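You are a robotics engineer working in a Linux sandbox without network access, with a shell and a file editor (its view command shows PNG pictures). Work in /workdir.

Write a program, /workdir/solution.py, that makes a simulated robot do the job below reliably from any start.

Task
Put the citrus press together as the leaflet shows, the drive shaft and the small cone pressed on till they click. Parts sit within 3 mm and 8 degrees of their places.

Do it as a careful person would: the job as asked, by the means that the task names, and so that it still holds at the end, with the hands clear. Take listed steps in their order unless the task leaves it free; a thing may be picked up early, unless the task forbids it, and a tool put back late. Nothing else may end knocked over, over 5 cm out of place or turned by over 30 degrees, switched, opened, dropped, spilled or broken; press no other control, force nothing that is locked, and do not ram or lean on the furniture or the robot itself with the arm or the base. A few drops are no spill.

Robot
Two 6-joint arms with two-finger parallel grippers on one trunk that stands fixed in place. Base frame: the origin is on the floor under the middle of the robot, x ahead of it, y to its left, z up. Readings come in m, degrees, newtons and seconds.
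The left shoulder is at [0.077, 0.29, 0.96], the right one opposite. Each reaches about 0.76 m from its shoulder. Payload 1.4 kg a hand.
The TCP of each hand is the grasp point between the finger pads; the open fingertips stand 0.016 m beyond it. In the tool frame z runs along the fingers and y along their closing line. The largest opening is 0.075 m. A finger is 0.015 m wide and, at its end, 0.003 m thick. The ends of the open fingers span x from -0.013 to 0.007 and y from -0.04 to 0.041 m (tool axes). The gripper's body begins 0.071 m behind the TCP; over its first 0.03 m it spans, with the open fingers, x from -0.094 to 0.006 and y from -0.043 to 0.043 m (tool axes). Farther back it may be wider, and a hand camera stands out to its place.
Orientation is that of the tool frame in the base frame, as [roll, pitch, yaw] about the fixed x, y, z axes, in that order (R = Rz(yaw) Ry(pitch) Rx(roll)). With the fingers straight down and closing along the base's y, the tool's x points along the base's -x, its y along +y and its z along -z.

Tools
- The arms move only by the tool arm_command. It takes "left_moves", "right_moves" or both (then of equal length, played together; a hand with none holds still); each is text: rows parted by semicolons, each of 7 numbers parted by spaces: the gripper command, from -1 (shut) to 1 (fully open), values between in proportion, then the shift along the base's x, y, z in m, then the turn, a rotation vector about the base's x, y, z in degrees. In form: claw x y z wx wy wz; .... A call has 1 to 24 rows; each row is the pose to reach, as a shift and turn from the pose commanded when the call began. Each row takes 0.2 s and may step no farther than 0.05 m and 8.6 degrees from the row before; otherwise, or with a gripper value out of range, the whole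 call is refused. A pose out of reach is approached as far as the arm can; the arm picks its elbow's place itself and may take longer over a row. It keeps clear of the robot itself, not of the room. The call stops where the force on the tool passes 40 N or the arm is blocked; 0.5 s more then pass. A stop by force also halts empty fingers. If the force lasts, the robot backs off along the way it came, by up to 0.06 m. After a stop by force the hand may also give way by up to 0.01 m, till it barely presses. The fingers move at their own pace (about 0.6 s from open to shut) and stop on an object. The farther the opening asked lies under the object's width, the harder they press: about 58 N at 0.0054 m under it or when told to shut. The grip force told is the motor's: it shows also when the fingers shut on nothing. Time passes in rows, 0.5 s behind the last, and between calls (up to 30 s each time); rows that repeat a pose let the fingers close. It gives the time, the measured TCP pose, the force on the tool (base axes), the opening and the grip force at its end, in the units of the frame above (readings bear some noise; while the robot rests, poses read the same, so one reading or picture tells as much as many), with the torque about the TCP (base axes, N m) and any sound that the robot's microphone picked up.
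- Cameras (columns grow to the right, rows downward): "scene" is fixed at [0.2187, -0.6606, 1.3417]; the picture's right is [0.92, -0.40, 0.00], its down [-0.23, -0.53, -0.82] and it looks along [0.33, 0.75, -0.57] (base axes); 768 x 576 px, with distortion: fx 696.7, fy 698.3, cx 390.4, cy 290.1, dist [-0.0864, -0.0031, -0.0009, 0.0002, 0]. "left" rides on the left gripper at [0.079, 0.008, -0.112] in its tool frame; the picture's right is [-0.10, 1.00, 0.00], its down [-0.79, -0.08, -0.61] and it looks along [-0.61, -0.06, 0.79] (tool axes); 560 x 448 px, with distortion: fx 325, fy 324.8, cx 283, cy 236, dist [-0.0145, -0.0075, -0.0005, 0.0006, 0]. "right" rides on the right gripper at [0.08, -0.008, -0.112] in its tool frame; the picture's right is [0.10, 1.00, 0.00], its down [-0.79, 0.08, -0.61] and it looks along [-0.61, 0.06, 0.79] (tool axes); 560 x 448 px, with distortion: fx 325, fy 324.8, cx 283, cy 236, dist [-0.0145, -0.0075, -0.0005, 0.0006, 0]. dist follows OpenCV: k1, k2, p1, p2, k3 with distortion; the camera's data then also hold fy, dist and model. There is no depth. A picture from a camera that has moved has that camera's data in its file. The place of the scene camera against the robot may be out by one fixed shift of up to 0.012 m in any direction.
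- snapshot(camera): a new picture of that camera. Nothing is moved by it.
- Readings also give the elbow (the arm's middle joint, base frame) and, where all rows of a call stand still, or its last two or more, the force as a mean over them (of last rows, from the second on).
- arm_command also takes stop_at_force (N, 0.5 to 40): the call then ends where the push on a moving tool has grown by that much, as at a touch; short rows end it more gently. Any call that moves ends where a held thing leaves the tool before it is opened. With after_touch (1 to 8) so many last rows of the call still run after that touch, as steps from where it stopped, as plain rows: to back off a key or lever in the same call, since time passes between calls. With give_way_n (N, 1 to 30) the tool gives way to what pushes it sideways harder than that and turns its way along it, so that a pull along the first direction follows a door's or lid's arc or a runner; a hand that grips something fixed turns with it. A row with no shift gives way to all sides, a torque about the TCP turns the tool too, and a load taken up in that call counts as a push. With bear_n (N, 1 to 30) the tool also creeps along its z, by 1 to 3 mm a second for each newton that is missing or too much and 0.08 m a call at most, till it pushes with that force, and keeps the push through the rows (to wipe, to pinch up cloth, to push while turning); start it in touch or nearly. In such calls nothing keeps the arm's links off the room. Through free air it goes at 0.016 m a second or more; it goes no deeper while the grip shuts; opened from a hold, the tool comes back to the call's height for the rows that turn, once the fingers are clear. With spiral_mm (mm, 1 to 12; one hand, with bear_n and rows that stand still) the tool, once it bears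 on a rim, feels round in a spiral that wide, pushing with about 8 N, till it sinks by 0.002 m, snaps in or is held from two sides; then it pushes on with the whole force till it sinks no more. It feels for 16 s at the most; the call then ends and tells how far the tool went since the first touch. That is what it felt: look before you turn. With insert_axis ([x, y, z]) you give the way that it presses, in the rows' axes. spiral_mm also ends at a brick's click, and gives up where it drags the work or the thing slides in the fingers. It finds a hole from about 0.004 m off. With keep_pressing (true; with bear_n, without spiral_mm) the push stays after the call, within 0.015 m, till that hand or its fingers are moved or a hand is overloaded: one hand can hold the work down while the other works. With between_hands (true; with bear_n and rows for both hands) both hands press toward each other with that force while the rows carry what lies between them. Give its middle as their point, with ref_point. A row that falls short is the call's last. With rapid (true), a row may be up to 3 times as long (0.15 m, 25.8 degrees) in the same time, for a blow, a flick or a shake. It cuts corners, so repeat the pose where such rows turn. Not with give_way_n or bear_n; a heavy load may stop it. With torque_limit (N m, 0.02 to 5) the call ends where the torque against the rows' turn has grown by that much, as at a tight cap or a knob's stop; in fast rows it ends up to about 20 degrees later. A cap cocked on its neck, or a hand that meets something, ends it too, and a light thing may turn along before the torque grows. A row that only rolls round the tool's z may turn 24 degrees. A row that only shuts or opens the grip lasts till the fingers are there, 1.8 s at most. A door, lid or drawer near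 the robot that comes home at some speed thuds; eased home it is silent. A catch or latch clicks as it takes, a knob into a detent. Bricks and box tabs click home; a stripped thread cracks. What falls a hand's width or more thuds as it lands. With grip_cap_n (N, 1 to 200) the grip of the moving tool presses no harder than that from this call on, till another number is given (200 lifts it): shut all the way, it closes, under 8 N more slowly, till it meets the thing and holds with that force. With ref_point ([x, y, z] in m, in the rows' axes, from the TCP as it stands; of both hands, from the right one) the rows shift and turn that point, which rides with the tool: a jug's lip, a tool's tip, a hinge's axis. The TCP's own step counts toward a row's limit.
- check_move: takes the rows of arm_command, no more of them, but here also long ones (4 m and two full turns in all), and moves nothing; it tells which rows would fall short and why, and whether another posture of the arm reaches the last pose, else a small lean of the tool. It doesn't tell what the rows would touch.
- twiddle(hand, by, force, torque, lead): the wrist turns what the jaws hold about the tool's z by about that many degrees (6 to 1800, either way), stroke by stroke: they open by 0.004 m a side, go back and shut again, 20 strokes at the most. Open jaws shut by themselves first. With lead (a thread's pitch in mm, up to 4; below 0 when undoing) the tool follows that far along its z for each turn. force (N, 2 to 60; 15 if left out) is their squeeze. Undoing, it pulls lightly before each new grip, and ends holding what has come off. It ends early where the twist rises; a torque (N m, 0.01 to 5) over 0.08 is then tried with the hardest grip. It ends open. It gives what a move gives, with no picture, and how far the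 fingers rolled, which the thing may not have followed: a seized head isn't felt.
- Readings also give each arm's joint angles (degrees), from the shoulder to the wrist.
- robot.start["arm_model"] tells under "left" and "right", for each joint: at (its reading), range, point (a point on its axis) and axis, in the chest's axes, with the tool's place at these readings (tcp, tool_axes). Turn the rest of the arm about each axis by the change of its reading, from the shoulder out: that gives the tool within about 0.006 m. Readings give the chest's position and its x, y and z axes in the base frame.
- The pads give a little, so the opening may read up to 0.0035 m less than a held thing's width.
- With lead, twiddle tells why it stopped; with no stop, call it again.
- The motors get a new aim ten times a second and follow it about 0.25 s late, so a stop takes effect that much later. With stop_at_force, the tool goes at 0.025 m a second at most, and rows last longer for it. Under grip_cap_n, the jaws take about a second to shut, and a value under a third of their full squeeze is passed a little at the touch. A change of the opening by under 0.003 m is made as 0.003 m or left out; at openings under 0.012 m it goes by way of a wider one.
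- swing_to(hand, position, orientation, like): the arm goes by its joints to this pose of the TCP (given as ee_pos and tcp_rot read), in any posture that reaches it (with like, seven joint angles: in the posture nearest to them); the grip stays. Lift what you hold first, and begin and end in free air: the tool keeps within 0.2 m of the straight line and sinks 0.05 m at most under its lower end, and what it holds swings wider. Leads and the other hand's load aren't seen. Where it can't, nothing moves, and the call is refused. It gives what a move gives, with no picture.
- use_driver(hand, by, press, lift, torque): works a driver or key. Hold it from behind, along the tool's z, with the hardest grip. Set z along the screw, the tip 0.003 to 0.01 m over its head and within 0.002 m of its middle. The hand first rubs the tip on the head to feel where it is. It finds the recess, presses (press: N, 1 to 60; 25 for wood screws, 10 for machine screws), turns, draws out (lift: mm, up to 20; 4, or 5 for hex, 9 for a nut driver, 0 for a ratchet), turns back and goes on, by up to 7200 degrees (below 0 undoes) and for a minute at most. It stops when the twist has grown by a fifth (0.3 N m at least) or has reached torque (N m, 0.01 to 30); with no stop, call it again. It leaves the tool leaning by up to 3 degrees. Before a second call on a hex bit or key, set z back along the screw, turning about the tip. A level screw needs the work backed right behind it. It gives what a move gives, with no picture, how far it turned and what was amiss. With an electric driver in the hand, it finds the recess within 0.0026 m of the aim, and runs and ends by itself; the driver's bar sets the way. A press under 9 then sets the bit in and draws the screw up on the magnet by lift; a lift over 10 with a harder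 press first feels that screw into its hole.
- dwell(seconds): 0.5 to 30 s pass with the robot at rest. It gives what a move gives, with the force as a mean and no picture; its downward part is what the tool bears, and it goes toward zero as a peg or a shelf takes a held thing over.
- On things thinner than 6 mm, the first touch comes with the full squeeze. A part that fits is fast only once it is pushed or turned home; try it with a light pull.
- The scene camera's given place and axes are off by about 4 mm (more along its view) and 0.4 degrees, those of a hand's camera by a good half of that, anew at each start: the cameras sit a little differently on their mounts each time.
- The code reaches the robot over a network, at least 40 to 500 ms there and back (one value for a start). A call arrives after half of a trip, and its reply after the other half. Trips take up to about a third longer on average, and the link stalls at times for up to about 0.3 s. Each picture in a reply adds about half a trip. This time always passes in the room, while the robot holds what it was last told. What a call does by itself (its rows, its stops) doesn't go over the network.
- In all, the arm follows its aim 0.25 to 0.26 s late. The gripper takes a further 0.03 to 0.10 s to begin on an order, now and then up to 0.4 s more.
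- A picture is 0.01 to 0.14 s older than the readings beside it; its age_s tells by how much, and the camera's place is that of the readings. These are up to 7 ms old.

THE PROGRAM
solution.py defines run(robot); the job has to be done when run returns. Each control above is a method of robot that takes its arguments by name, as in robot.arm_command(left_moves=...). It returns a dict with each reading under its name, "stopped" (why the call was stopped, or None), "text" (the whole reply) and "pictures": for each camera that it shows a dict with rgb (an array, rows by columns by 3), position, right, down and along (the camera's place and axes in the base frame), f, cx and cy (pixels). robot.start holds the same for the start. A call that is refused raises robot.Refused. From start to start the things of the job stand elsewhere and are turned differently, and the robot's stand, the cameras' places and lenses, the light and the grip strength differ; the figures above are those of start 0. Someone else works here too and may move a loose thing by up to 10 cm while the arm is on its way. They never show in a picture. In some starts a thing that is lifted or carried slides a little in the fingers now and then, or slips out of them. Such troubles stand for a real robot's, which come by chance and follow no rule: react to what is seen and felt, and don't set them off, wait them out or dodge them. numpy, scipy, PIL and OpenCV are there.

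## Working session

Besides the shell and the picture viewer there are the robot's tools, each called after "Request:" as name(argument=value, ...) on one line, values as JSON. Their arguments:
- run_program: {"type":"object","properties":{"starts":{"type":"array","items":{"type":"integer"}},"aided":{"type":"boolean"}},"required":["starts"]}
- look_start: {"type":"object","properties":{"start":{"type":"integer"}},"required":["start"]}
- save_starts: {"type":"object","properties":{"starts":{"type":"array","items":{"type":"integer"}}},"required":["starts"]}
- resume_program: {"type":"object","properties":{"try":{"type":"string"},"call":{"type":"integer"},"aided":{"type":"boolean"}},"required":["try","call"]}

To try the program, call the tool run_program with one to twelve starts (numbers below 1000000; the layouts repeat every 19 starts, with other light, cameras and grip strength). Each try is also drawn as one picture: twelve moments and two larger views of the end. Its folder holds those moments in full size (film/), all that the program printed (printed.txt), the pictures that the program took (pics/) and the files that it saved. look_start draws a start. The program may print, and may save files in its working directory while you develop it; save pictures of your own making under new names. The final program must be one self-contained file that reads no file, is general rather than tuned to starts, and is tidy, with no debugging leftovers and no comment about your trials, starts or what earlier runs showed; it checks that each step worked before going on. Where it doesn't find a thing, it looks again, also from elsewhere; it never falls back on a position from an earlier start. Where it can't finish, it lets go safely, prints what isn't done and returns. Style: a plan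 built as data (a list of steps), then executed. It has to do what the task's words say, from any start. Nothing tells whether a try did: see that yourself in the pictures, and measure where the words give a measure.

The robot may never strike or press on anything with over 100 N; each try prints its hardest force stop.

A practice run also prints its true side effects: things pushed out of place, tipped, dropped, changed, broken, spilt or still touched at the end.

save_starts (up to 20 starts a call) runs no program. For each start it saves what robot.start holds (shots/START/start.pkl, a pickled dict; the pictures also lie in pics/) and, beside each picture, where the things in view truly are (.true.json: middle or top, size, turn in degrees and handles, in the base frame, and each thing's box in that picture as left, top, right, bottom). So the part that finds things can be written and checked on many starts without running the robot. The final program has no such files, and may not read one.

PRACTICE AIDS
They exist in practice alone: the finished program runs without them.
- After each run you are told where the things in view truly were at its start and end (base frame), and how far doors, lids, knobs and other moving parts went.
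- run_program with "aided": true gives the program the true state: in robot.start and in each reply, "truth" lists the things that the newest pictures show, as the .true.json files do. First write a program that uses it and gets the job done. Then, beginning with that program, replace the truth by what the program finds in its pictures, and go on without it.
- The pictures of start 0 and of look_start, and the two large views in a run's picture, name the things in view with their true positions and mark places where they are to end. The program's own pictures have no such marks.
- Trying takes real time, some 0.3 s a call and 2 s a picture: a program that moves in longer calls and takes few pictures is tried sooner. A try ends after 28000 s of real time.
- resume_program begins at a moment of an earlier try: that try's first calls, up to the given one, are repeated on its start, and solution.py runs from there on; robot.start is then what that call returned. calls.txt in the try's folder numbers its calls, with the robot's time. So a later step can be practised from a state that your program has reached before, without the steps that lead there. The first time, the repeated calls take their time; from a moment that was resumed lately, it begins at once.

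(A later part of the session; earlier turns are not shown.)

```bash
cd /workdir && cat tmp/lv2.py; cat dev/src/20_shapes.py; cat dev/src/30_belief.py
```

```text
import sys,os; sys.path.insert(0,'/workdir/dev')
from dv import *
from multiprocessing import Pool
HS=(9,11,13,17.5,18.5,20,23,26,27.5,28.5,33,36)
def one(run):
    V=views(run); true=[heading(y.where('base')) for i,c,d,x,y in V if y.parent.get('jug')=='base' and y.knows('base')]
    if not true or run=='019_start86': return run,[]
    out=[]
    for i,c,d,x,y in V:
        if not y.knows('base') or y.parent.get('jug') in('base','left','right'): continue
        v=View(c,d); o=v.outline(y,'base')
        if o is None: continue
        back=turn(Z,true[0]-heading(y.where('base')))
        rows=[carry(back,arc(55.6,h,0,360,73)[:-1])*MM for h in HS]
        px=v.pixel(carry(y.where('base',v.lens),np.array(rows)))
        seen=np.array([v.visible(y,'base',r) for r in rows])
        eye=y.where(v.lens,'base')[:3,3]; e=eye-rows[6]; e/=np.linalg.norm(e,axis=1)[:,None]; n=rows[6]*(1,1,0); n/=np.linalg.norm(n,axis=1)[:,None]
        glass=np.zeros(72,bool)
        for m in ('dust cover','jug','yoghurt dome'):
            if y.knows(m):
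                T=y.where('base',m); glass|=SHAPES[m].profile_hit(carry(T,rows[6]),carry(T,rows[6]+e)-carry(T,rows[6]))
        out.append((i,c,v.sample(v.tone,px)[...,2],seen,(e*n).sum(1),np.linalg.norm(px[1]-px[-1],axis=1),glass))
    return run,out
if __name__=='__main__':
    runs=[os.path.basename(p) for p in sorted(glob.glob('/workdir/runs/01[789]_*')+glob.glob('/workdir/runs/020_*'))]
    with Pool(2) as p: pickle.dump(p.map(one,runs,1),open('/workdir/tmp/lv2.pkl','wb'))
# ---------------------------------------------------------------- shapes (given in mm)

def box(xs, ys, zs, yaw=0):
    return carry(turn(Z, yaw), np.array([(x, y, z) for x in xs for y in ys for z in zs], float))


def box_edges(*boxes):
    return [b[[i, i + k]] for b in boxes for i in range(8) for k in (1, 2, 4) if not i & k]


def arc(radius, height, start, end, count):
    angles = np.linspace(start, end, count) * DEG
    return np.c_[radius * np.cos(angles), radius * np.sin(angles), np.full(count, height)]


class Shape:
    """A turned body with convex blocks on it.

    A row of the profile holds radius, height, how well that circle shows as an edge, and how
    well the outline from there to the next row does. Lines are further edges that show.
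    """

    def __init__(self, profile=(), blocks=(), lines=(), clear=False, grow=0.0):
        rows = np.array(profile, float).reshape(-1, 4)
        self.profile, self.circle_weight, self.side_weight = rows[:, :2] * MM, rows[:, 2], rows[:, 3]
        steps = np.diff(self.profile, axis=0)
        self.normals = steps[:, ::-1] * (1, -1) / np.linalg.norm(steps, axis=1)[:, None]
        self.hulls = [ConvexHull(np.array(block) * MM) for block in blocks]
        self.planes = [np.unique(hull.equations.round(7), axis=0) for hull in self.hulls]
        self.segments = np.array([pair for line in lines for pair in zip(line[:-1], line[1:])]).reshape(-1, 2, 3) * MM
        self.clear, self.grow = clear, grow * MM
        self.corners = corners = np.vstack([arc(r, z, 0, 315, 8) for r, z in self.profile] + [h.points for h in self.hulls])
        self.middle = (corners.min(0) + corners.max(0)) / 2
        self.size = np.linalg.norm(corners - self.middle, axis=1).max()
        self.height = corners[:, 2].max()
        self.radius = self.profile[:, 0].max(initial=0)
        self.reach = np.hypot(corners[:, 0], corners[:, 1]).max()

    def edges(self, eye, spacing):
        """Points on the edges as seen from eye: places, directions, weights, and which are on lines."""
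        found = []
        for (r, z), weight in zip(self.profile, self.circle_weight):
            if weight:
                points = arc(r, z, 0, 360, int(np.clip(2 * np.pi * r / spacing, 12, 100)) + 1)[1:]
                found.append((points, np.cross(Z, points) / r, weight, False))
        straight = [(a, b, 1.0, True) for a, b in self.segments]
        distance, azimuth = np.hypot(eye[0], eye[1]) + 1e-9, np.arctan2(eye[1], eye[0])
        for i in np.nonzero(self.side_weight)[0]:
            (r0, z0), (r1, z1), (nr, nz) = self.profile[i], self.profile[i + 1], self.normals[i]
            cosine = (r0 - nz * (eye[2] - z0) / nr) / distance
            if abs(cosine) < 1:
                for angle in azimuth + np.arccos(cosine) * np.array([1, -1]):
                    out = np.array([np.cos(angle), np.sin(angle), 0])
                    straight.append((r0 * out + z0 * Z, r1 * out + z1 * Z, self.side_weight[i], False))
        for a, b, weight, is_line in straight:
            length = np.linalg.norm(b - a)
            count = int(np.clip(length / spacing * (1.4 if is_line else 1), 1, 24))
            along = (np.arange(count)[:, None] + 1) / (count + 1)
            found.append((a + along * (b - a), np.tile((b - a) / length, (count, 1)), weight, is_line))
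        return (np.vstack([f[0] for f in found]), np.vstack([f[1] for f in found]),
                *(np.concatenate([np.full(len(f[0]), f[k]) for f in found]) for k in (2, 3)))

    def hides(self, points, eye):
        """Which of the points lie behind this shape, seen from eye."""
        length = np.linalg.norm(eye - points, axis=1)
        rays = (eye - points) / length[:, None]
        hit = np.zeros(len(points), bool)
        miss = np.linalg.norm(np.cross(self.middle - points, rays), axis=1)
        near = np.nonzero(miss < self.size + self.grow)[0]
        if len(near):
            with np.errstate(all='ignore'):
                if len(self.profile) and not self.clear:
                    hit[near] = self.profile_hit(points[near], rays[near])
                for planes in self.planes:
                    rate = rays[near] @ planes[:, :3].T
                    t = (self.grow - 0.2 * MM - planes[:, 3] - points[near] @ planes[:, :3].T) / rate
                    enter = np.where(rate < 0, t, 0).max(1)
                    leave = np.where(rate >= 0, t, np.inf).min(1)
                    hit[near] |= (enter < leave) & (leave < length[near])
        return hit

    def profile_hit(self, points, rays):
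        pp, pr, rr = ((a[:, :2] * b[:, :2]).sum(1) for a, b in ((points, points), (points, rays), (rays, rays)))
        outward = np.r_[self.normals[:1], self.normals[:-1] + self.normals[1:], self.normals[-1:]].clip(-1, 1)
        core = self.profile - 0.2 * MM * outward
        hit = np.zeros(len(points), bool)
        for (r0, z0), (r1, z1), nz in zip(core[:-1], core[1:], self.normals[:, 1]):
            if abs(nz) > 0.99:
                t = (z0 - points[:, 2]) / rays[:, 2]
                square = pp + 2 * t * pr + t * t * rr
                hit |= (t > 0.6 * MM) & ((square - r0 ** 2) * (square - r1 ** 2) < 0)
                continue
            slope = (r1 - r0) / (z1 - z0)
            e, g = r0 + slope * (points[:, 2] - z0), slope * rays[:, 2]
            a, b, c = rr - g * g, pr - e * g, pp - e * e
            root = np.sqrt(b * b - a * c)
            for t in ((root - b) / a, (-root - b) / a):
                z = points[:, 2] + t * rays[:, 2]
                hit |= (t > 0.6 * MM) & ((z - z0) * (z - z1) < 0)
        return hit

    def distance(self, points):
        """Distance of each point from the surface, negative inside."""
        best = np.full(len(points), np.inf)
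        if len(self.profile):
            spot = np.c_[np.hypot(points[:, 0], points[:, 1]), points[:, 2]][:, None]
            start, step = self.profile, np.roll(self.profile, -1, axis=0) - self.profile
            along = (((spot - start) * step).sum(2) / (step ** 2).sum(1)).clip(0, 1)
            best = np.linalg.norm(spot - start - along[..., None] * step, axis=2).min(1)
            with np.errstate(all='ignore'):
                level = (spot[..., 1] - start[:, 1]) / step[:, 1]
                crossed = (level >= 0) & (level < 1) & (start[:, 0] + level * step[:, 0] > spot[..., 0])
            best[crossed.sum(1) % 2 == 1] *= -1
        for planes in self.planes:
            best = np.minimum(best, (points @ planes[:, :3].T + planes[:, 3]).max(1))
        return best

    def skin(self, spacing):
        """Points spread over the surface."""
        points = [arc(r, z, 0, 360, int(7 * r / spacing) + 3) for r, z in self.profile]
        for hull in self.hulls:
            for corners in hull.points[hull.simplices]:
                n = int(np.ptp(corners, axis=0).max() / spacing * 1.5) + 1
                points.append(np.array([(i, j, n - i - j) for i in range(n + 1) for j in range(n + 1 - i)]) @ corners / n)
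        points = np.vstack(points)
        return points[np.unique(np.rint(points / spacing), axis=0, return_index=True)[1]]


def finger(side):
    def section(z, back, thick):
        return box((back, 7), (0, side * thick), (z,))
    tip, neck, knee, root = section(15.5, -5.5, 2.8), section(-11.4, -28, 7.5), section(-30, -46, 15), section(-57, -94, 26)
    outer = np.array([(6.5, 2.9, 14.6), (6.5, 7.5, -11.4), (7, 25.9, -57)]) * (1, side, 1)
    inner = np.array([(6.8, 0.4, 16.6), (-5.7, -0.3, 14.6), (-38.2, 1.2, -22)]) * (1, side, 1)
    return Shape(blocks=[np.r_[tip, neck], np.r_[neck, knee], np.r_[knee, root, section(-72, -94, 26)]],
                 lines=[outer, inner], grow=1.2)


FINGERS = {1: finger(1), -1: finger(-1)}
PALM = Shape(blocks=[box((-94, 8), (-52, 52), (-100, -61)), box((-80, -8), (-36, 36), (-205, -100))], grow=2)
CAMERA = Shape(blocks=[carry(turn(Y, -38), box((-12, 12), (-21, 21), (-12, 12))) + (88, 0, -124),
                       box((-8, 80), (-6, 6), (-150, -135))], grow=2)
ARM_LINKS = {1: Shape(blocks=[box((-40, 40), (-45, 45), (-40, 304))], grow=8),
             2: Shape(blocks=[box((-40, 280), (-40, 40), (-10, 100))], grow=8),
             3: Shape(blocks=[box((-45, 45), (-40, 40), (-110, 35))], grow=8)}
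STAND = Shape(blocks=[np.r_[box((-80, 172), (-420, 420), (828, 892)), box((-80, 150), (-420, 420), (740,))]])

STUB = box((-4, 4), (-4, 4), (50, 63))
LABEL_ENDS = list(np.stack([arc(55.2, height, -121, -59, 2) for height in (16, 30)], 1))
SQUARE = box((-5, 5), (-5, 5), (66.3, 90.3))
HANDLE = [box((47, 71.8), (-6.8, 6.8), (36.3, 42)), box((65.8, 71.2), (-6.8, 6.8), (12.2, 36.3))]
BLADES = [box(xs, (-1.4, 1.4), zs, yaw) for yaw in (0, 90, 180, 270)
          for xs, zs in (((12, 27), (15, 24)), ((14.6, 37), (0, 15)))]
WIPER_HOLE = arc(7.5, 27, 45, 405, 5)

SHAPES = {
    'base': Shape([(0, 0, 0, 0), (51, 0, 0, 0), (55.1, 6, 1, 1), (55.1, 40, 0, 1), (53, 50, 0, 1), (53, 57, 1, 0),
                   (50.3, 57, .5, 0), (48.7, 54.8, .5, 0), (48.7, 50, 1, 0), (0, 50, 0, 0)],
                  [STUB], box_edges(STUB) + LABEL_ENDS),
    'shaft holder': Shape([(0, 0, 0, 0), (26, 0, 1, 1), (26, 5.2, 1, 0), (13.8, 5.2, 1, 1), (13.8, 22, 1, 0),
                           (10.4, 22, 1, 0), (10.4, 5, 0, 0), (0, 5, 0, 0)]),
    'drive shaft': Shape([(0, 0, 0, 0), (9, 0, 1, 1), (9, 66.3, 1, 0), (0, 66.3, 0, 0)], [SQUARE], box_edges(SQUARE)),
    'seal ring': Shape([(13.8, 0, 0, 0), (15.05, 0.3, 1, 1), (15.05, 9.4, .7, 0), (13.8, 10.7, .7, 0),
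                        (10.7, 10.7, .7, 0), (9.5, 9.4, .5, 0), (9.5, 4.5, 1, 0)]),
    'jug': Shape([(15.7, 0, 0, 0), (48, 0, 0, 0), (48, 3.5, 1, 1), (48, 51.6, 1, 0), (45.3, 51.6, 1, 0),
                  (45.3, 3.5, 1, 0), (18.6, 3.5, 0, 1), (18.6, 43.6, 1, 0), (15.6, 43.6, 1, 0), (15.6, 3.5, 1, 0)],
                 HANDLE, box_edges(*HANDLE), clear=True),
    'strainer': Shape([(9.7, 0, 0, 0), (43.5, 0, 1, 0), (44.5, 7, 0, 0), (50.8, 7, 1, 1), (50.8, 23.7, 1, 0),
                       (48, 23.7, 1, 0), (48, 10, 1, 0), (40.4, 10, 1, 0), (40.4, 3, 0, 0), (13.2, 3, 1, 1),
                       (13.2, 18, 1, 0), (9.6, 18, 1, 0), (9.6, 0.1, 0, 0)]),
    'wiper': Shape([(5.4, 15, 0, 0), (12, 15, 1, 1), (12, 27, 1, 0), (5.4, 27, 0, 0)],
                   BLADES, box_edges(*BLADES) + [WIPER_HOLE]),
    'small cone': Shape([(0, 0, 0, 0), (24.5, 0, 1, 0), (24.5, 2.8, 1, 0), (21, 2.8, 1, 1), (21, 13.6, 1, .4),
                         (16.3, 23, 0, .4), (9.1, 33, 0, .4), (2.8, 38, 0, 0), (0, 38, 0, 0)]),
    'large cone': Shape([(0, 0, 0, 0), (29, 0, 1, 1), (29, 12.2, 1, .4), (23.8, 26, 0, .4), (14.1, 41, 0, .4),
                         (3.5, 49.5, 0, 0), (0, 49.5, 0, 0)]),
    'dust cover': Shape([(0, 0, 0, 0), (45, 0, 1, 0), (47, 9, 0, 0), (51.3, 10.2, 1, 0), (47.3, 10.2, 1, 1),
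                         (47.3, 62.2, 1, 1), (35, 78.3, 1, 0), (11, 78.3, 1, 1), (11, 92.4, 1, 0), (9.2, 94.4, 1, 0),
                         (0, 94.4, 0, 0)], clear=True),
    'yoghurt dome': Shape([(0, 0, 0, 0), (92.5, 0, .5, .5), (92.5, 49.5, 1, 0), (82, 63, 1, 0), (12.5, 63, 0, 1),
                           (12.5, 84, 1, 0), (0, 84, 0, 0)], clear=True),
}


def arm_bodies(hand, joints, tcp, opening):
    """The shapes of one arm with their poses."""
    links = link_poses(hand, joints)
    return ([(FINGERS[side], tcp @ pose(side * opening / 2 * Y)) for side in FINGERS] + [(PALM, tcp), (CAMERA, tcp)]
            + [(shape, links[i]) for i, shape in ARM_LINKS.items()])


# ---------------------------------------------------------------- what is known, and how well

JOINT_ERRORS = np.array([0.8, 1.2, 1.2, 2.5, 2.5, 2.5, 0.08]) * DEG
SWING_PLAY = 0.21 * DEG
PINCH = pose((0.002, 0, 0.01))
SAG = variance(2.5, 2.5, 0.5, 0.5)


class Belief:
    """An iterated Kalman filter over a tree of frames.

    Each frame has a pose in its parent's frame and six error terms. The root of an arm has seven
    instead: the offsets of its joints and the play of the first one.
    """

    def __init__(self):
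        self.parent, self.local, self.slot = {}, {}, {}
        self.joints, self.slack, self.opening = {}, {}, {}
        self.cov = np.zeros((0, 0))

    def copy(self):
        twin = copy.copy(self)
        twin.__dict__ = {key: value.copy() for key, value in self.__dict__.items()}
        return twin

    def put(self, name, parent, local, cov):
        """Adds a frame, or starts it afresh."""
        if name not in self.slot:
            self.slot[name] = slice(len(self.cov), len(self.cov) + len(cov))
            self.cov = np.pad(self.cov, (0, len(cov)))
        slot = self.slot[name]
        self.parent[name], self.local[name] = parent, local
        self.cov[slot] = self.cov[:, slot] = 0
        self.cov[slot, slot] = cov

    def forget(self, name):
        self.parent.pop(name, None)

    def knows(self, name):
        return name in self.parent and (self.parent[name] is None or self.knows(self.parent[name]))

    def loosen(self, name, cov):
        self.cov[self.slot[name], self.slot[name]] += cov

    def add_arm(self, hand, tcp, opening):
        self.put(hand + ' arm', None, np.r_[np.zeros(6), SWING_PLAY], np.diag(JOINT_ERRORS ** 2))
        self.put(hand, hand + ' arm', np.eye(4), SAG)
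        self.joints[hand], self.slack[hand], self.opening[hand] = joints_for(hand, tcp), 0.0, opening

    def follow(self, hand, tcp, opening):
        """Takes in new readings. The part of the error that depends on the posture fades with the motion."""
        joints = joints_for(hand, tcp)
        step = joints - self.joints[hand]
        self.opening[hand] = opening
        if np.abs(step).max() < 0.02:
            return
        slack = np.clip(self.slack[hand] - step[0] / 0.3, -0.5, 0.5)
        kept = np.exp(-0.5 * step @ step / 50 ** 2)
        slot = self.slot[hand]
        self.cov[slot] *= kept
        self.cov[:, slot] *= kept
        self.loosen(hand, SAG * (1 - kept ** 2) + variance(0.25 + 0.4 * abs(slack - self.slack[hand]), 0.25, 0.06, 0.1))
        rest = offset(self.local[hand]) * kept
        self.local[hand], self.joints[hand], self.slack[hand] = pose(rest[:3], rest[3:]), joints, slack

    def joint_errors(self, hand):
        errors = self.local[hand + ' arm'] / DEG
        return errors[:6] + np.eye(6)[0] * errors[6] * self.slack[hand]

    def reading_for(self, hand, tcp):
        """The joint readings at which the TCP truly has this pose."""
        return joints_for(hand, tcp @ inverse(self.local[hand])) - self.joint_errors(hand)

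    def tcp_at(self, hand, joints):
        return link_poses(hand, joints + self.joint_errors(hand))[-1] @ self.local[hand]

    def linearised(self, name):
        """A frame's pose in the room and how each error term moves it."""
        slope = np.zeros((6, len(self.cov)))
        if name is None:
            return np.eye(4), slope
        if name.endswith(' arm'):
            hand = name.split()[0]
            links = link_poses(hand, self.joints[hand] + self.joint_errors(hand))
            twists = joint_twists(hand, links)
            slope[:, self.slot[name]] = np.r_[twists, twists[:1] * self.slack[hand]].T
            return links[-1], slope
        T, slope = self.linearised(self.parent[name])
        T = T @ self.local[name]
        slope[:, self.slot[name]] += adjoint(T)
        return T, slope

    def relative(self, name, frame):
        """The pose of name in frame, and how the error terms move it in its own axes."""
        (T, slope), (origin, origin_slope) = self.linearised(name), self.linearised(frame)
        return inverse(origin) @ T, adjoint(inverse(T)) @ (slope - origin_slope)

    def where(self, name, frame=None):
        if frame:
            return inverse(self.where(frame)) @ self.where(name)
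        if name in SIDE:
            return self.tcp_at(name, self.joints[name])
        if name and name not in self.parent:
            raise Trouble(f'the {name} is not where it was')
        return self.where(self.parent[name]) @ self.local[name] if name else np.eye(4)

    def doubt(self, name, frame):
        slope = self.relative(name, frame)[1]
        return slope @ self.cov @ slope.T

    def attach(self, name, parent):
        """Lets a frame ride with another parent from now on."""
        local, slope = self.relative(name, parent)
        change = np.eye(len(self.cov))
        change[self.slot[name]] = slope
        self.parent[name], self.local[name], self.cov = parent, local, change @ self.cov @ change.T

    def respin(self, name, degrees):
        """Turns a frame about its own axis."""
        change = np.eye(len(self.cov))
        change[self.slot[name], self.slot[name]] = adjoint(turn(Z, -degrees))
        self.local[name], self.cov = self.local[name] @ turn(Z, degrees), change @ self.cov @ change.T

    def grip(self, name, hand):
        """Lets a thing ride with the hand, whose fingers have centred it between them."""
        self.attach(name, hand)
        local = self.local[name] = self.local[name].copy()
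        pinch = local[:3, 3] + local[:3, 2] * (inverse(local) @ PINCH)[2, 3]
        local[1, 3] -= pinch[1]
        self.loosen(name, variance(0.3, 0.3, 0.7, 1.5))

    def sliding(self, name, shift, pivot):
        """The doubt that comes of a held thing's sliding, mostly downward, and pivoting between the pads."""
        change = adjoint(inverse(self.local[name]) @ PINCH)
        spread = np.diag(np.square([0.3 * shift * MM, 0.3 * MM, 0.3 * shift * MM, 0.2 * DEG, pivot * DEG, 0.2 * DEG]))
        down = self.where(self.parent[name])[2, :3] * (1, 0, 1) * shift * MM
        spread[:3, :3] += np.outer(down, down)
        return change @ spread @ change.T

    def shifted(self, errors):
        twin = self.copy()
        for name in self.parent:
            e = errors[self.slot[name]]
            twin.local[name] = self.local[name] + e if len(e) == 7 else self.local[name] @ pose(e[:3], e[3:])
        return twin

    def told(self, name, frame, at, info, pull=np.zeros(6), noise=np.zeros((6, 6)), rounds=3):
        """The belief after a measurement of name in frame, given in information form round the pose at.

        Also gives the squared Mahalanobis length of the change.
        """
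        errors, result = np.zeros(len(self.cov)), self
        for _ in range(rounds):
            T, slope = result.relative(name, frame)
            cross = self.cov @ slope.T
            blend = np.linalg.inv(np.eye(6) + info @ (slope @ cross + noise))
            force = blend @ (pull - info @ (offset(inverse(at) @ T) - slope @ errors))
            errors = cross @ force
            result = self.shifted(errors)
        cov = self.cov - cross @ blend @ info @ cross.T
        result.cov = (cov + cov.T) / 2
        return result, force @ slope @ errors

    def things(self):
        return [name for name in SHAPES if self.knows(name)]

    def bodies(self):
        """Every shape that can hide or be hit, as (owner, shape, pose)."""
        found = [(name, SHAPES[name], self.where(name)) for name in self.things()] + [('stand', STAND, np.eye(4))]
        for hand, joints in self.joints.items():
            found += [(hand, shape, T) for shape, T in arm_bodies(hand, joints, self.where(hand), self.opening[hand])]
        return found
```

```bash
cd /workdir && cat dev/src/10_math.py dev/src/50_plan.py; cat dev/build.sh dev/ed.py
```

```text
"""Puts the citrus press together as its leaflet shows.

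The arms' readings are too coarse for the fits, so the program keeps a Kalman
filter of the arms' errors and the parts' poses, and feeds it by fitting edge
models of the parts to the pictures. PLAN lists the assembly steps; each one is
picked, set in its place and then checked by eye.
"""
import copy
import re
from collections import Counter
from contextlib import suppress
from dataclasses import dataclass, replace
from functools import cached_property
from itertools import product

import cv2
import numpy as np
from scipy.spatial import ConvexHull
from scipy.spatial.transform import Rotation

MM = 0.001
DEG = np.pi / 180
X, Y, Z = np.eye(3)
TABLE = 0.74


class Trouble(Exception):
    """Something went otherwise than planned; the step is taken up again from what is seen then."""


# ---------------------------------------------------------------- poses

def pose(position=(0, 0, 0), rotvec=(0, 0, 0)):
    T = np.eye(4)
    T[:3, :3] = cv2.Rodrigues(np.array(rotvec, float))[0]
    T[:3, 3] = position
    return T


def turn(axis, degrees):
    return pose(rotvec=axis * degrees * DEG)


def rotvec(T):
    return Rotation.from_matrix(T[:3, :3]).as_rotvec()


def offset(T):
    """The shift and the rotation vector of a pose, as six numbers."""
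    return np.r_[T[:3, 3], rotvec(T)]


def inverse(T):
    return np.linalg.inv(T)


def gap(start, end):
    """The shift and the turn from one pose to another, in the room's axes."""
    return np.r_[end[:3, 3] - start[:3, 3], rotvec(end @ inverse(start))]


def moved(T, step):
    return pose(T[:3, 3] + step[:3], step[3:]) @ pose(rotvec=rotvec(T))


def raised(T, height):
    return pose(height * Z) @ T


def carry(T, points):
    return points @ T[:3, :3].T + T[:3, 3]


def adjoint(T):
    """Takes a small shift and turn from the frame T to the frame that T is given in."""
    A = np.zeros((6, 6))
    A[:3, :3] = A[3:, 3:] = T[:3, :3]
    A[:3, 3:] = np.cross(T[:3, 3], T[:3, :3].T).T
    return A


def heading(T):
    return np.arctan2(T[1, 0] - T[0, 1], T[0, 0] + T[1, 1]) / DEG


def upright(T):
    return pose(T[:3, 3], heading(T) * DEG * Z)


def tilt(T):
    return np.arccos(np.clip(T[2, 2], -1, 1)) / DEG


def wrap(degrees, period=360):
    return (degrees + period / 2) % period - period / 2


def variance(side, height, lean, spin):
    """Covariance of a pose from standard deviations in mm and degrees."""
    return np.diag(np.square([side * MM, side * MM, height * MM, lean * DEG, lean * DEG, spin * DEG]))


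# ---------------------------------------------------------------- arm kinematics

SIDE = {'left': 1, 'right': -1}
OTHER = {'left': 'right', 'right': 'left'}
JOINT_LOW = np.array([-148, -88, 16, -88, 2, -118.0])
JOINT_HIGH = np.array([173, 118, 175, 88, 178, 118.0])
UPPER_ARM, FOREARM, WRIST = np.array([0, 0, 0.264]), np.array([0.245, 0, 0.06]), np.array([0, 0, -0.074])
FLANGE_TO_TCP = pose((-0.044, 0, -0.1663)) @ turn(Y, 180)
FULL_OPENING = 0.075
STIFFNESS = np.array([80, 80, 80, 10, 10, 10]) * DEG       # N m for each degree that a joint trails its command


def shoulder(hand):
    return np.array([0.06, 0.3 * SIDE[hand], 0.96])


def joint_axes(hand):
    return -SIDE[hand] * Z, Y, Y, Y, SIDE[hand] * X, SIDE[hand] * Z


def link_poses(hand, joints):
    """The frames of the six joints and of the TCP."""
    links = shoulder(hand), 0.02 * X, UPPER_ARM, FOREARM, WRIST, (0, 0, 0)
    frames = [np.eye(4)]
    for link, axis, angle in zip(links, joint_axes(hand), joints - np.array([0, 0, 90, 90, 90, 0])):
        frames.append(frames[-1] @ pose(link, axis * angle * DEG))
    return frames[1:] + [frames[-1] @ FLANGE_TO_TCP]


def joint_twists(hand, links):
    """For each joint, the shift and turn that it gives the tool, in the room's frame."""
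    axes = np.array([T[:3, :3] @ axis for T, axis in zip(links, joint_axes(hand))])
    return np.c_[np.cross([T[:3, 3] for T in links[:6]], axes), axes]


def between(hand, start, goal, stride):
    """Joint angles from start to goal, so close that the TCP steps no farther than stride and 6 degrees."""
    path = [link_poses(hand, joints)[-1] for joints in np.linspace(start, goal, 7)]
    steps = np.array([gap(a, b) for a, b in zip(path, path[1:])]).reshape(-1, 2, 3)
    count = 6 * (np.linalg.norm(steps, axis=2) / (stride, 6 * DEG)).max()
    return np.linspace(start, goal, int(count) + 2)[1:]


def joints_for(hand, tcp):
    """Joint angles for a TCP pose; out of reach, the elbow's angle falls below its range."""
    flange = tcp @ inverse(FLANGE_TO_TCP)
    wrist = flange[:3, 3] - shoulder(hand)
    swing = np.arctan2(wrist[1], wrist[0]) / DEG
    G = turn(Z, -swing) @ flange
    pitch, roll, spin = np.arctan2(G[0, 2], G[2, 2]), -np.arcsin(G[1, 2]), np.arctan2(G[1, 0], G[1, 1])
    out = np.hypot(wrist[0], wrist[1]) - 0.02 - WRIST[2] * np.sin(pitch)
    up = wrist[2] - WRIST[2] * np.cos(pitch)
    upper, fore = UPPER_ARM[2], np.linalg.norm(FOREARM)
    bend = np.arccos(np.clip((out ** 2 + up ** 2 - upper ** 2 - fore ** 2) / (2 * upper * fore), -1, 1))
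    lift = np.arctan2(out, up) - np.arctan2(fore * np.sin(bend), upper + fore * np.cos(bend))
    elbow = bend + np.arctan2(FOREARM[2], FOREARM[0])
    side = SIDE[hand]
    return np.array([-side * swing * DEG, lift, elbow, pitch + np.pi - lift - elbow,
                     np.pi / 2 + side * roll, side * spin]) / DEG


def joint_room(joints):
    """Degrees left to the nearest joint limit; an arm close to stretched counts as close to one."""
    room = np.minimum(joints - JOINT_LOW, JOINT_HIGH - joints)
    room[2] *= 0.4
    return room.min()


def hand_pose(position, yaw, lean):
    """Fingers down, closing across the direction yaw and leaning forward along it."""
    return pose(position, Z * yaw * DEG) @ turn(Y, 180 - lean)


# ---------------------------------------------------------------- the plan

TURN = 15
YAWS = np.arange(0, 360, TURN)
LEANS = (-35, -28, -14, 0, 8, 15, 22, 29, 36, 43, 50, 57)


@dataclass(frozen=True)
class Step:
    """One part of the leaflet. Lengths are in mm."""
    part: str
    seat: float                 # height of its foot over the base's foot
    width: float                # where the fingers take it
    tip: float                  # how high over its foot the fingertips are then
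    gates: tuple                # heights over the seat at which it has to find its way into a close fit
    period: int = TURN          # turn after which it fits again
    sides: tuple = tuple(YAWS)  # headings from which the fingers can take it
    shut: float = 0             # the opening that holds it, where a full squeeze would squash it
    clicks: bool = False
    socket: bool = False        # its heading shows only from below


PLAN = [
    Step('drive shaft', seat=50, width=18, tip=30, gates=(14,), period=90, clicks=True),
    Step('seal ring', seat=50, width=30, tip=3, gates=(91, 63.5), shut=27.3),
    Step('jug', seat=50, width=37.2, tip=28, gates=(10.5,), period=360),
    Step('strainer', seat=94.6, width=26.4, tip=8, gates=(46, 21.7)),
    Step('wiper', seat=101.3, width=24, tip=19, gates=(25,), period=90, sides=(45, 135, 225, 315)),
    Step('small cone', seat=128.3, width=42, tip=7, gates=(13,), period=90, clicks=True, socket=True),
    Step('large cone', seat=131.1, width=58, tip=4.5, gates=(20,)),
    Step('dust cover', seat=111.7, width=22, tip=82.5, gates=(9,)),
]


# ---------------------------------------------------------------- free space

FAR = 40 * MM
SKINS = {shape: shape.skin(spacing * MM) for shapes, spacing in (
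    (FINGERS.values(), 5), ([PALM], 12), (ARM_LINKS.values(), 30), ([CAMERA, *SHAPES.values()], 8)) for shape in shapes}
MARGINS = {PALM: 4 * MM, CAMERA: 4 * MM, **dict.fromkeys(ARM_LINKS.values(), 10 * MM)}


class Space:
    """The free space for one arm, and ways through it.

    The bounds (near, far, right, left) enclose the parts on the table. The leaflet stands behind
    them, and whatever lies beside them is taken to be in the way.
    """

    def __init__(self, belief, bounds, hand):
        self.belief, self.bounds, self.hand = belief, bounds, hand
        held = [name for name in belief.things() if belief.parent[name] == hand]
        self.load = [(SHAPES[name], belief.local[name]) for name in held]
        self.obstacles = [(shape, inverse(T), 25 * MM * (owner in SIDE))
                          for owner, shape, T in belief.bodies() if owner != hand and owner not in held]

    def gaps(self, points):
        """Distance of each point from the nearest obstacle, up to FAR."""
        x, y, z = points.T
        _, far, right, left = self.bounds
        floor = TABLE + np.clip(1.2 * (np.maximum(right - y, y - left) - 20 * MM), 0, 0.12)
        leaflet = np.maximum(far + 12 * MM + 0.25 * (z - TABLE) - x, z - 1.06)
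        best = np.minimum.reduce([z - floor, leaflet, np.full(len(z), FAR)])
        for shape, into, margin in self.obstacles:
            local = carry(into, points)
            near = ((local - shape.middle) ** 2).sum(1) < (shape.size + FAR + margin) ** 2
            if near.any():
                best[near] = np.minimum(best[near], shape.distance(local[near]) - margin)
        return best

    def slack(self, joints, opening):
        """How far the arm and its load stay from everything at these readings, beyond their margins."""
        tcp = self.belief.tcp_at(self.hand, joints)
        bodies = [body for body in arm_bodies(self.hand, joints, tcp, opening) if body[0] is not ARM_LINKS[1]]
        bodies += [(shape, tcp @ local) for shape, local in self.load]
        points = np.vstack([carry(T, SKINS[shape]) for shape, T in bodies])
        margins = np.concatenate([np.full(len(SKINS[shape]), MARGINS.get(shape, 0)) for shape, _ in bodies])
        gripper = points[:sum(len(SKINS[shape]) for shape, _ in bodies[:3])]
        from_shoulder = np.linalg.norm(gripper[:, :2] - shoulder(self.hand)[:2], axis=1).min() - 0.11
        as_read = carry(link_poses(self.hand, joints)[-1] @ inverse(tcp), gripper)   # the robot guards its stand by this
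        return min((self.gaps(points) - margins).min(), from_shoulder, STAND.distance(as_read).min() - 1.5 * MM)

    def nearest_joints(self, tcp):
        return self.belief.reading_for(self.hand, tcp).clip(JOINT_LOW + 6, JOINT_HIGH - 6)

    def route(self, goal, opening):
        """Joint readings that lead to the goal's readings over everything in the way, and the way's least slack."""
        start = self.belief.joints[self.hand]
        ends = [self.belief.tcp_at(self.hand, joints) for joints in (start, goal)]
        wanted = min(20 * MM, self.slack(start, opening) - MM, self.slack(goal, opening) - MM)
        top = max(T[2, 3] for T in ends)
        middle = (start + goal) / 2
        ready = np.array([middle[0], 5, 90, 70, 90, middle[5]])
        ways = [[start, goal]]
        for vias in ([], [ready]):
            for rise in (0, 0.025, 0.05, 0.09, 0.14, 0.2):
                up, over = (self.nearest_joints(raised(T, top + rise - T[2, 3])) for T in ends)
                ways.append([start, up, *vias, over, goal])
        best = None
        for way in ways:
            least = np.inf
            for joints in (q for a, b in zip(way, way[1:]) for q in between(self.hand, a, b, 15 * MM)):
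                least = min(least, self.slack(joints, opening))
                if best and least <= best[1]:
                    break
            else:
                best = way, least
                if least >= wanted:
                    break
        return best


# ---------------------------------------------------------------- ways to take a part

LIFT = 45 * MM
REGRIP = 1.5        # what it costs to set a part down and take it anew
AWKWARD = 4.5       # over this cost, ways round are looked for


def grasp_pose(step, yaw, lean):
    """The TCP in the part's frame, with the fingertips on its axis."""
    return hand_pose(step.tip * MM * Z, yaw, lean) @ pose(-np.array([1 + np.clip(lean / 7, -4, 4), 0, 15.5]) * MM)


def top_of(belief, name):
    """The height of a thing with all that sits on it."""
    return max(belief.where(thing)[2, 3] + SHAPES[thing].height
               for thing in [name] + [thing for thing in belief.things() if belief.parent[thing] == name])


def open_width(step):
    return min((step.width + 15) * MM, FULL_OPENING)


def approach_height(belief, step):
    """How far over its grip the fingertips are clear of a part, and of the press if it is on that."""
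    crest = top_of(belief, belief.parent[step.part] or step.part)
    return crest - belief.where(step.part)[2, 3] - step.tip * MM


class Site:
    """A place for a part, and how awkward it is for a hand to stand at it there and to rise from it."""

    def __init__(self, belief, bounds, step, place, rise):
        self.step, self.place, self.rise, self.spaces = step, place, rise, {}
        for hand in SIDE:
            alone = belief.copy()
            alone.forget(OTHER[hand])
            alone.put(step.part, None, place, LYING_LOOSE)
            alone.joints.pop(OTHER[hand])
            self.spaces[hand] = Space(alone, bounds, hand)

    def cost(self, hand, grasp, least_slack=0.5 * MM):
        space, tcp = self.spaces[hand], self.place @ grasp
        postures = [space.belief.reading_for(hand, raised(tcp, height)) for height in (0, self.rise / 2, self.rise)]
        room = min(map(joint_room, postures))
        if room < 2:
            return np.inf
        tightness = 0
        for joints in postures:
            slack = space.slack(joints, open_width(self.step))
            if slack < least_slack:
                return np.inf
            tightness += 2 * MM / (slack - least_slack + 1.5 * MM)
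        roll, spin = abs(postures[0][4] - 90), abs(postures[0][5])
        return max(0, 14 - room) ** 2 / 50 + roll / 60 + spin / 150 + tightness + self.hidden(hand, tcp)

    def hidden(self, hand, tcp):
        """The share of the part that other things hide from the hand's camera."""
        shape, space = SHAPES[self.step.part], self.spaces[hand]
        points = carry(self.place, arc(0.7 * shape.radius, 0.7 * shape.height, 0, 315, 8))
        eye = (tcp @ space.belief.local[hand + ' lens'])[:3, 3]
        return np.any([other.hides(carry(into, points), carry(into, eye))
                       for other, into, _ in space.obstacles if other is not shape], axis=0).mean()

    @cached_property
    def costs(self):
        """The cost for each hand, lean and yaw."""
        return np.array([[[self.cost(hand, grasp_pose(self.step, yaw, lean)) + abs(lean - 22) / 50
                           for yaw in YAWS] for lean in LEANS] for hand in SIDE])

    def roomy(self):
        """For each turn of the part on the table here, whether it stays clear of the other things."""
        shape, space = SHAPES[self.step.part], self.spaces['left']
        others = copy.copy(space)
        others.obstacles = [obstacle for obstacle in space.obstacles if obstacle[0] is not shape]
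        points = SKINS[shape][SKINS[shape][:, 2] > 8 * MM]
        return np.array([others.gaps(carry(self.place @ turn(Z, spin), points)).min() > 6 * MM for spin in YAWS])


def free_spots(belief, bounds, part, shunned=None):
    """Up to two places among the things on the table with room for the part, well away from a shunned thing."""
    near, far, right, left = bounds
    x, y = GRID[..., 0], GRID[..., 1]
    room = np.minimum.reduce([x - near + 15 * MM, x - 0.2, far - x + 10 * MM, y - right + 15 * MM, left - y + 15 * MM])
    for name in belief.things():
        if name != part and belief.parent[name] is None:
            reach = 0.13 if name == shunned else SHAPES[name].radius if name == 'jug' else SHAPES[name].reach
            room = np.minimum(room, np.linalg.norm(GRID - belief.where(name)[:3, 3], axis=2) - reach)
    room -= min(SHAPES[part].reach, 52 * MM)
    score = (room > 10 * MM) * (room.clip(0, 50 * MM) + 0.25 * (1 - np.hypot(x - 0.4, y / 2)))
    return [pose(GRID[spot]) for spot in peaks(score, 2, 15, 0.5)]


@dataclass
class Move:
    """How to take a part, and where to set it down if it isn't to go straight to its seat."""
    cost: float
    step: Step = None
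    hand: str = None
    grasp: np.ndarray = None
    stop: np.ndarray = None


def cheapest(moves):
    return min(moves, key=lambda move: move.cost, default=Move(np.inf))


def legs(step, here, there):
    """The cost of a carry between two sites, by the part's turn here, its turn there, hand, lean and side."""
    yaws = (YAWS[:, None] + step.sides) % 360 // TURN
    return np.moveaxis(here[:, :, yaws], 2, 0)[:, None] + np.moveaxis(there[:, :, yaws], 2, 0)


def first_leg(step, here, there, rest, place=None):
    """The best carry between two sites, where rest is the cost still to come for each turn of the part there."""
    total = legs(step, here, there)[0] + rest[:, None, None, None]
    spin, hand, lean, side = np.unravel_index(total.argmin(), total.shape)
    return Move(total.min(), step, list(SIDE)[hand], grasp_pose(step, step.sides[side], LEANS[lean]),
                None if place is None else place @ turn(Z, YAWS[spin]))


def start_costs(belief, bounds, step, failed):
    """The costs of taking a part from where it stands, raised for grips like those that failed."""
    start = belief.where(step.part)
    costs = Site(belief, bounds, step, start, approach_height(belief, step) + 28 * MM).costs
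    for part, hand, yaw in failed:
        costs[list(SIDE).index(hand), :, np.abs(wrap(YAWS + heading(start) - yaw)) < 20] += 1.5 * (part == step.part)
    return costs


def next_move(belief, bounds, step, seat, heading_known, failed):
    """The first leg of the easiest way to get a part to its seat (a Site)."""
    here, there = start_costs(belief, bounds, step, failed), seat.costs
    if not heading_known:
        best_quarter = there.reshape(len(SIDE), len(LEANS), -1, step.period // TURN).min(2)
        there = np.minimum(best_quarter, 9).mean(2, keepdims=True).repeat(len(YAWS), 2)
    at_seat = np.where(YAWS % step.period, np.inf, 0)

    def onward(costs, ahead, rest):
        return (legs(step, costs, ahead).min((2, 3, 4)) + rest).min(1) + REGRIP

    moves = [first_leg(step, here, there, at_seat)]
    if moves[0].cost > AWKWARD and here.min() < np.inf and step.part != 'drive shaft':
        on_the_spot = [upright(belief.where(step.part))] * (belief.parent[step.part] is None)
        for place in on_the_spot + free_spots(belief, bounds, step.part):
            site = Site(belief, bounds, step, place, LIFT)
            blocked = np.where(site.roomy(), 0, np.inf)
            rest = onward(site.costs, there, at_seat) + blocked
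            rest = np.minimum(rest, onward(site.costs, site.costs, rest) + blocked)
            moves.append(first_leg(step, here, site.costs, rest, place))
    return cheapest(moves)


def clearing_moves(belief, bounds, step, seat, heading_known, failed):
    """The moves that take a neighbour out of a part's way, each with the cost of the whole way."""
    for other in PLAN[PLAN.index(step) + 1:]:
        if belief.knows(other.part) and np.linalg.norm(belief.where(other.part, step.part)[:2, 3]) < 0.17:
            without = belief.copy()
            without.forget(other.part)
            rest = next_move(without, bounds, step, seat, heading_known, failed).cost + REGRIP
            for place in free_spots(belief, bounds, other.part, step.part) if rest < np.inf else ():
                site = Site(belief, bounds, other, place, LIFT)
                yield first_leg(other, start_costs(belief, bounds, other, failed), site.costs,
                                np.where(site.roomy(), rest, np.inf), place)
#!/bin/bash
# build.sh [extra files]: solution.py = sources + extras; dev/sol.py = sources only (for offline tests)
cd /workdir; cat dev/src/*.py > dev/sol.py; cat dev/src/*.py "$@" > solution.py
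M='dev/src/10_math.py'; S='dev/src/20_shapes.py'; B='dev/src/30_belief.py'; V='dev/src/40_vision.py'; P='dev/src/50_plan.py'; R='dev/src/60_rig.py'; J='dev/src/70_job.py'; H='dev/hook.py'
def sub(path, old, new, count=1):
    s=open(path).read(); assert s.count(old)>=1, (path, old); open(path,'w').write(s.replace(old,new,count))
def cut(path, a, b, new):
    s=open(path).read(); i=s.index(a); j=s.index(b,i+1); open(path,'w').write(s[:i]+new+s[j:])
```

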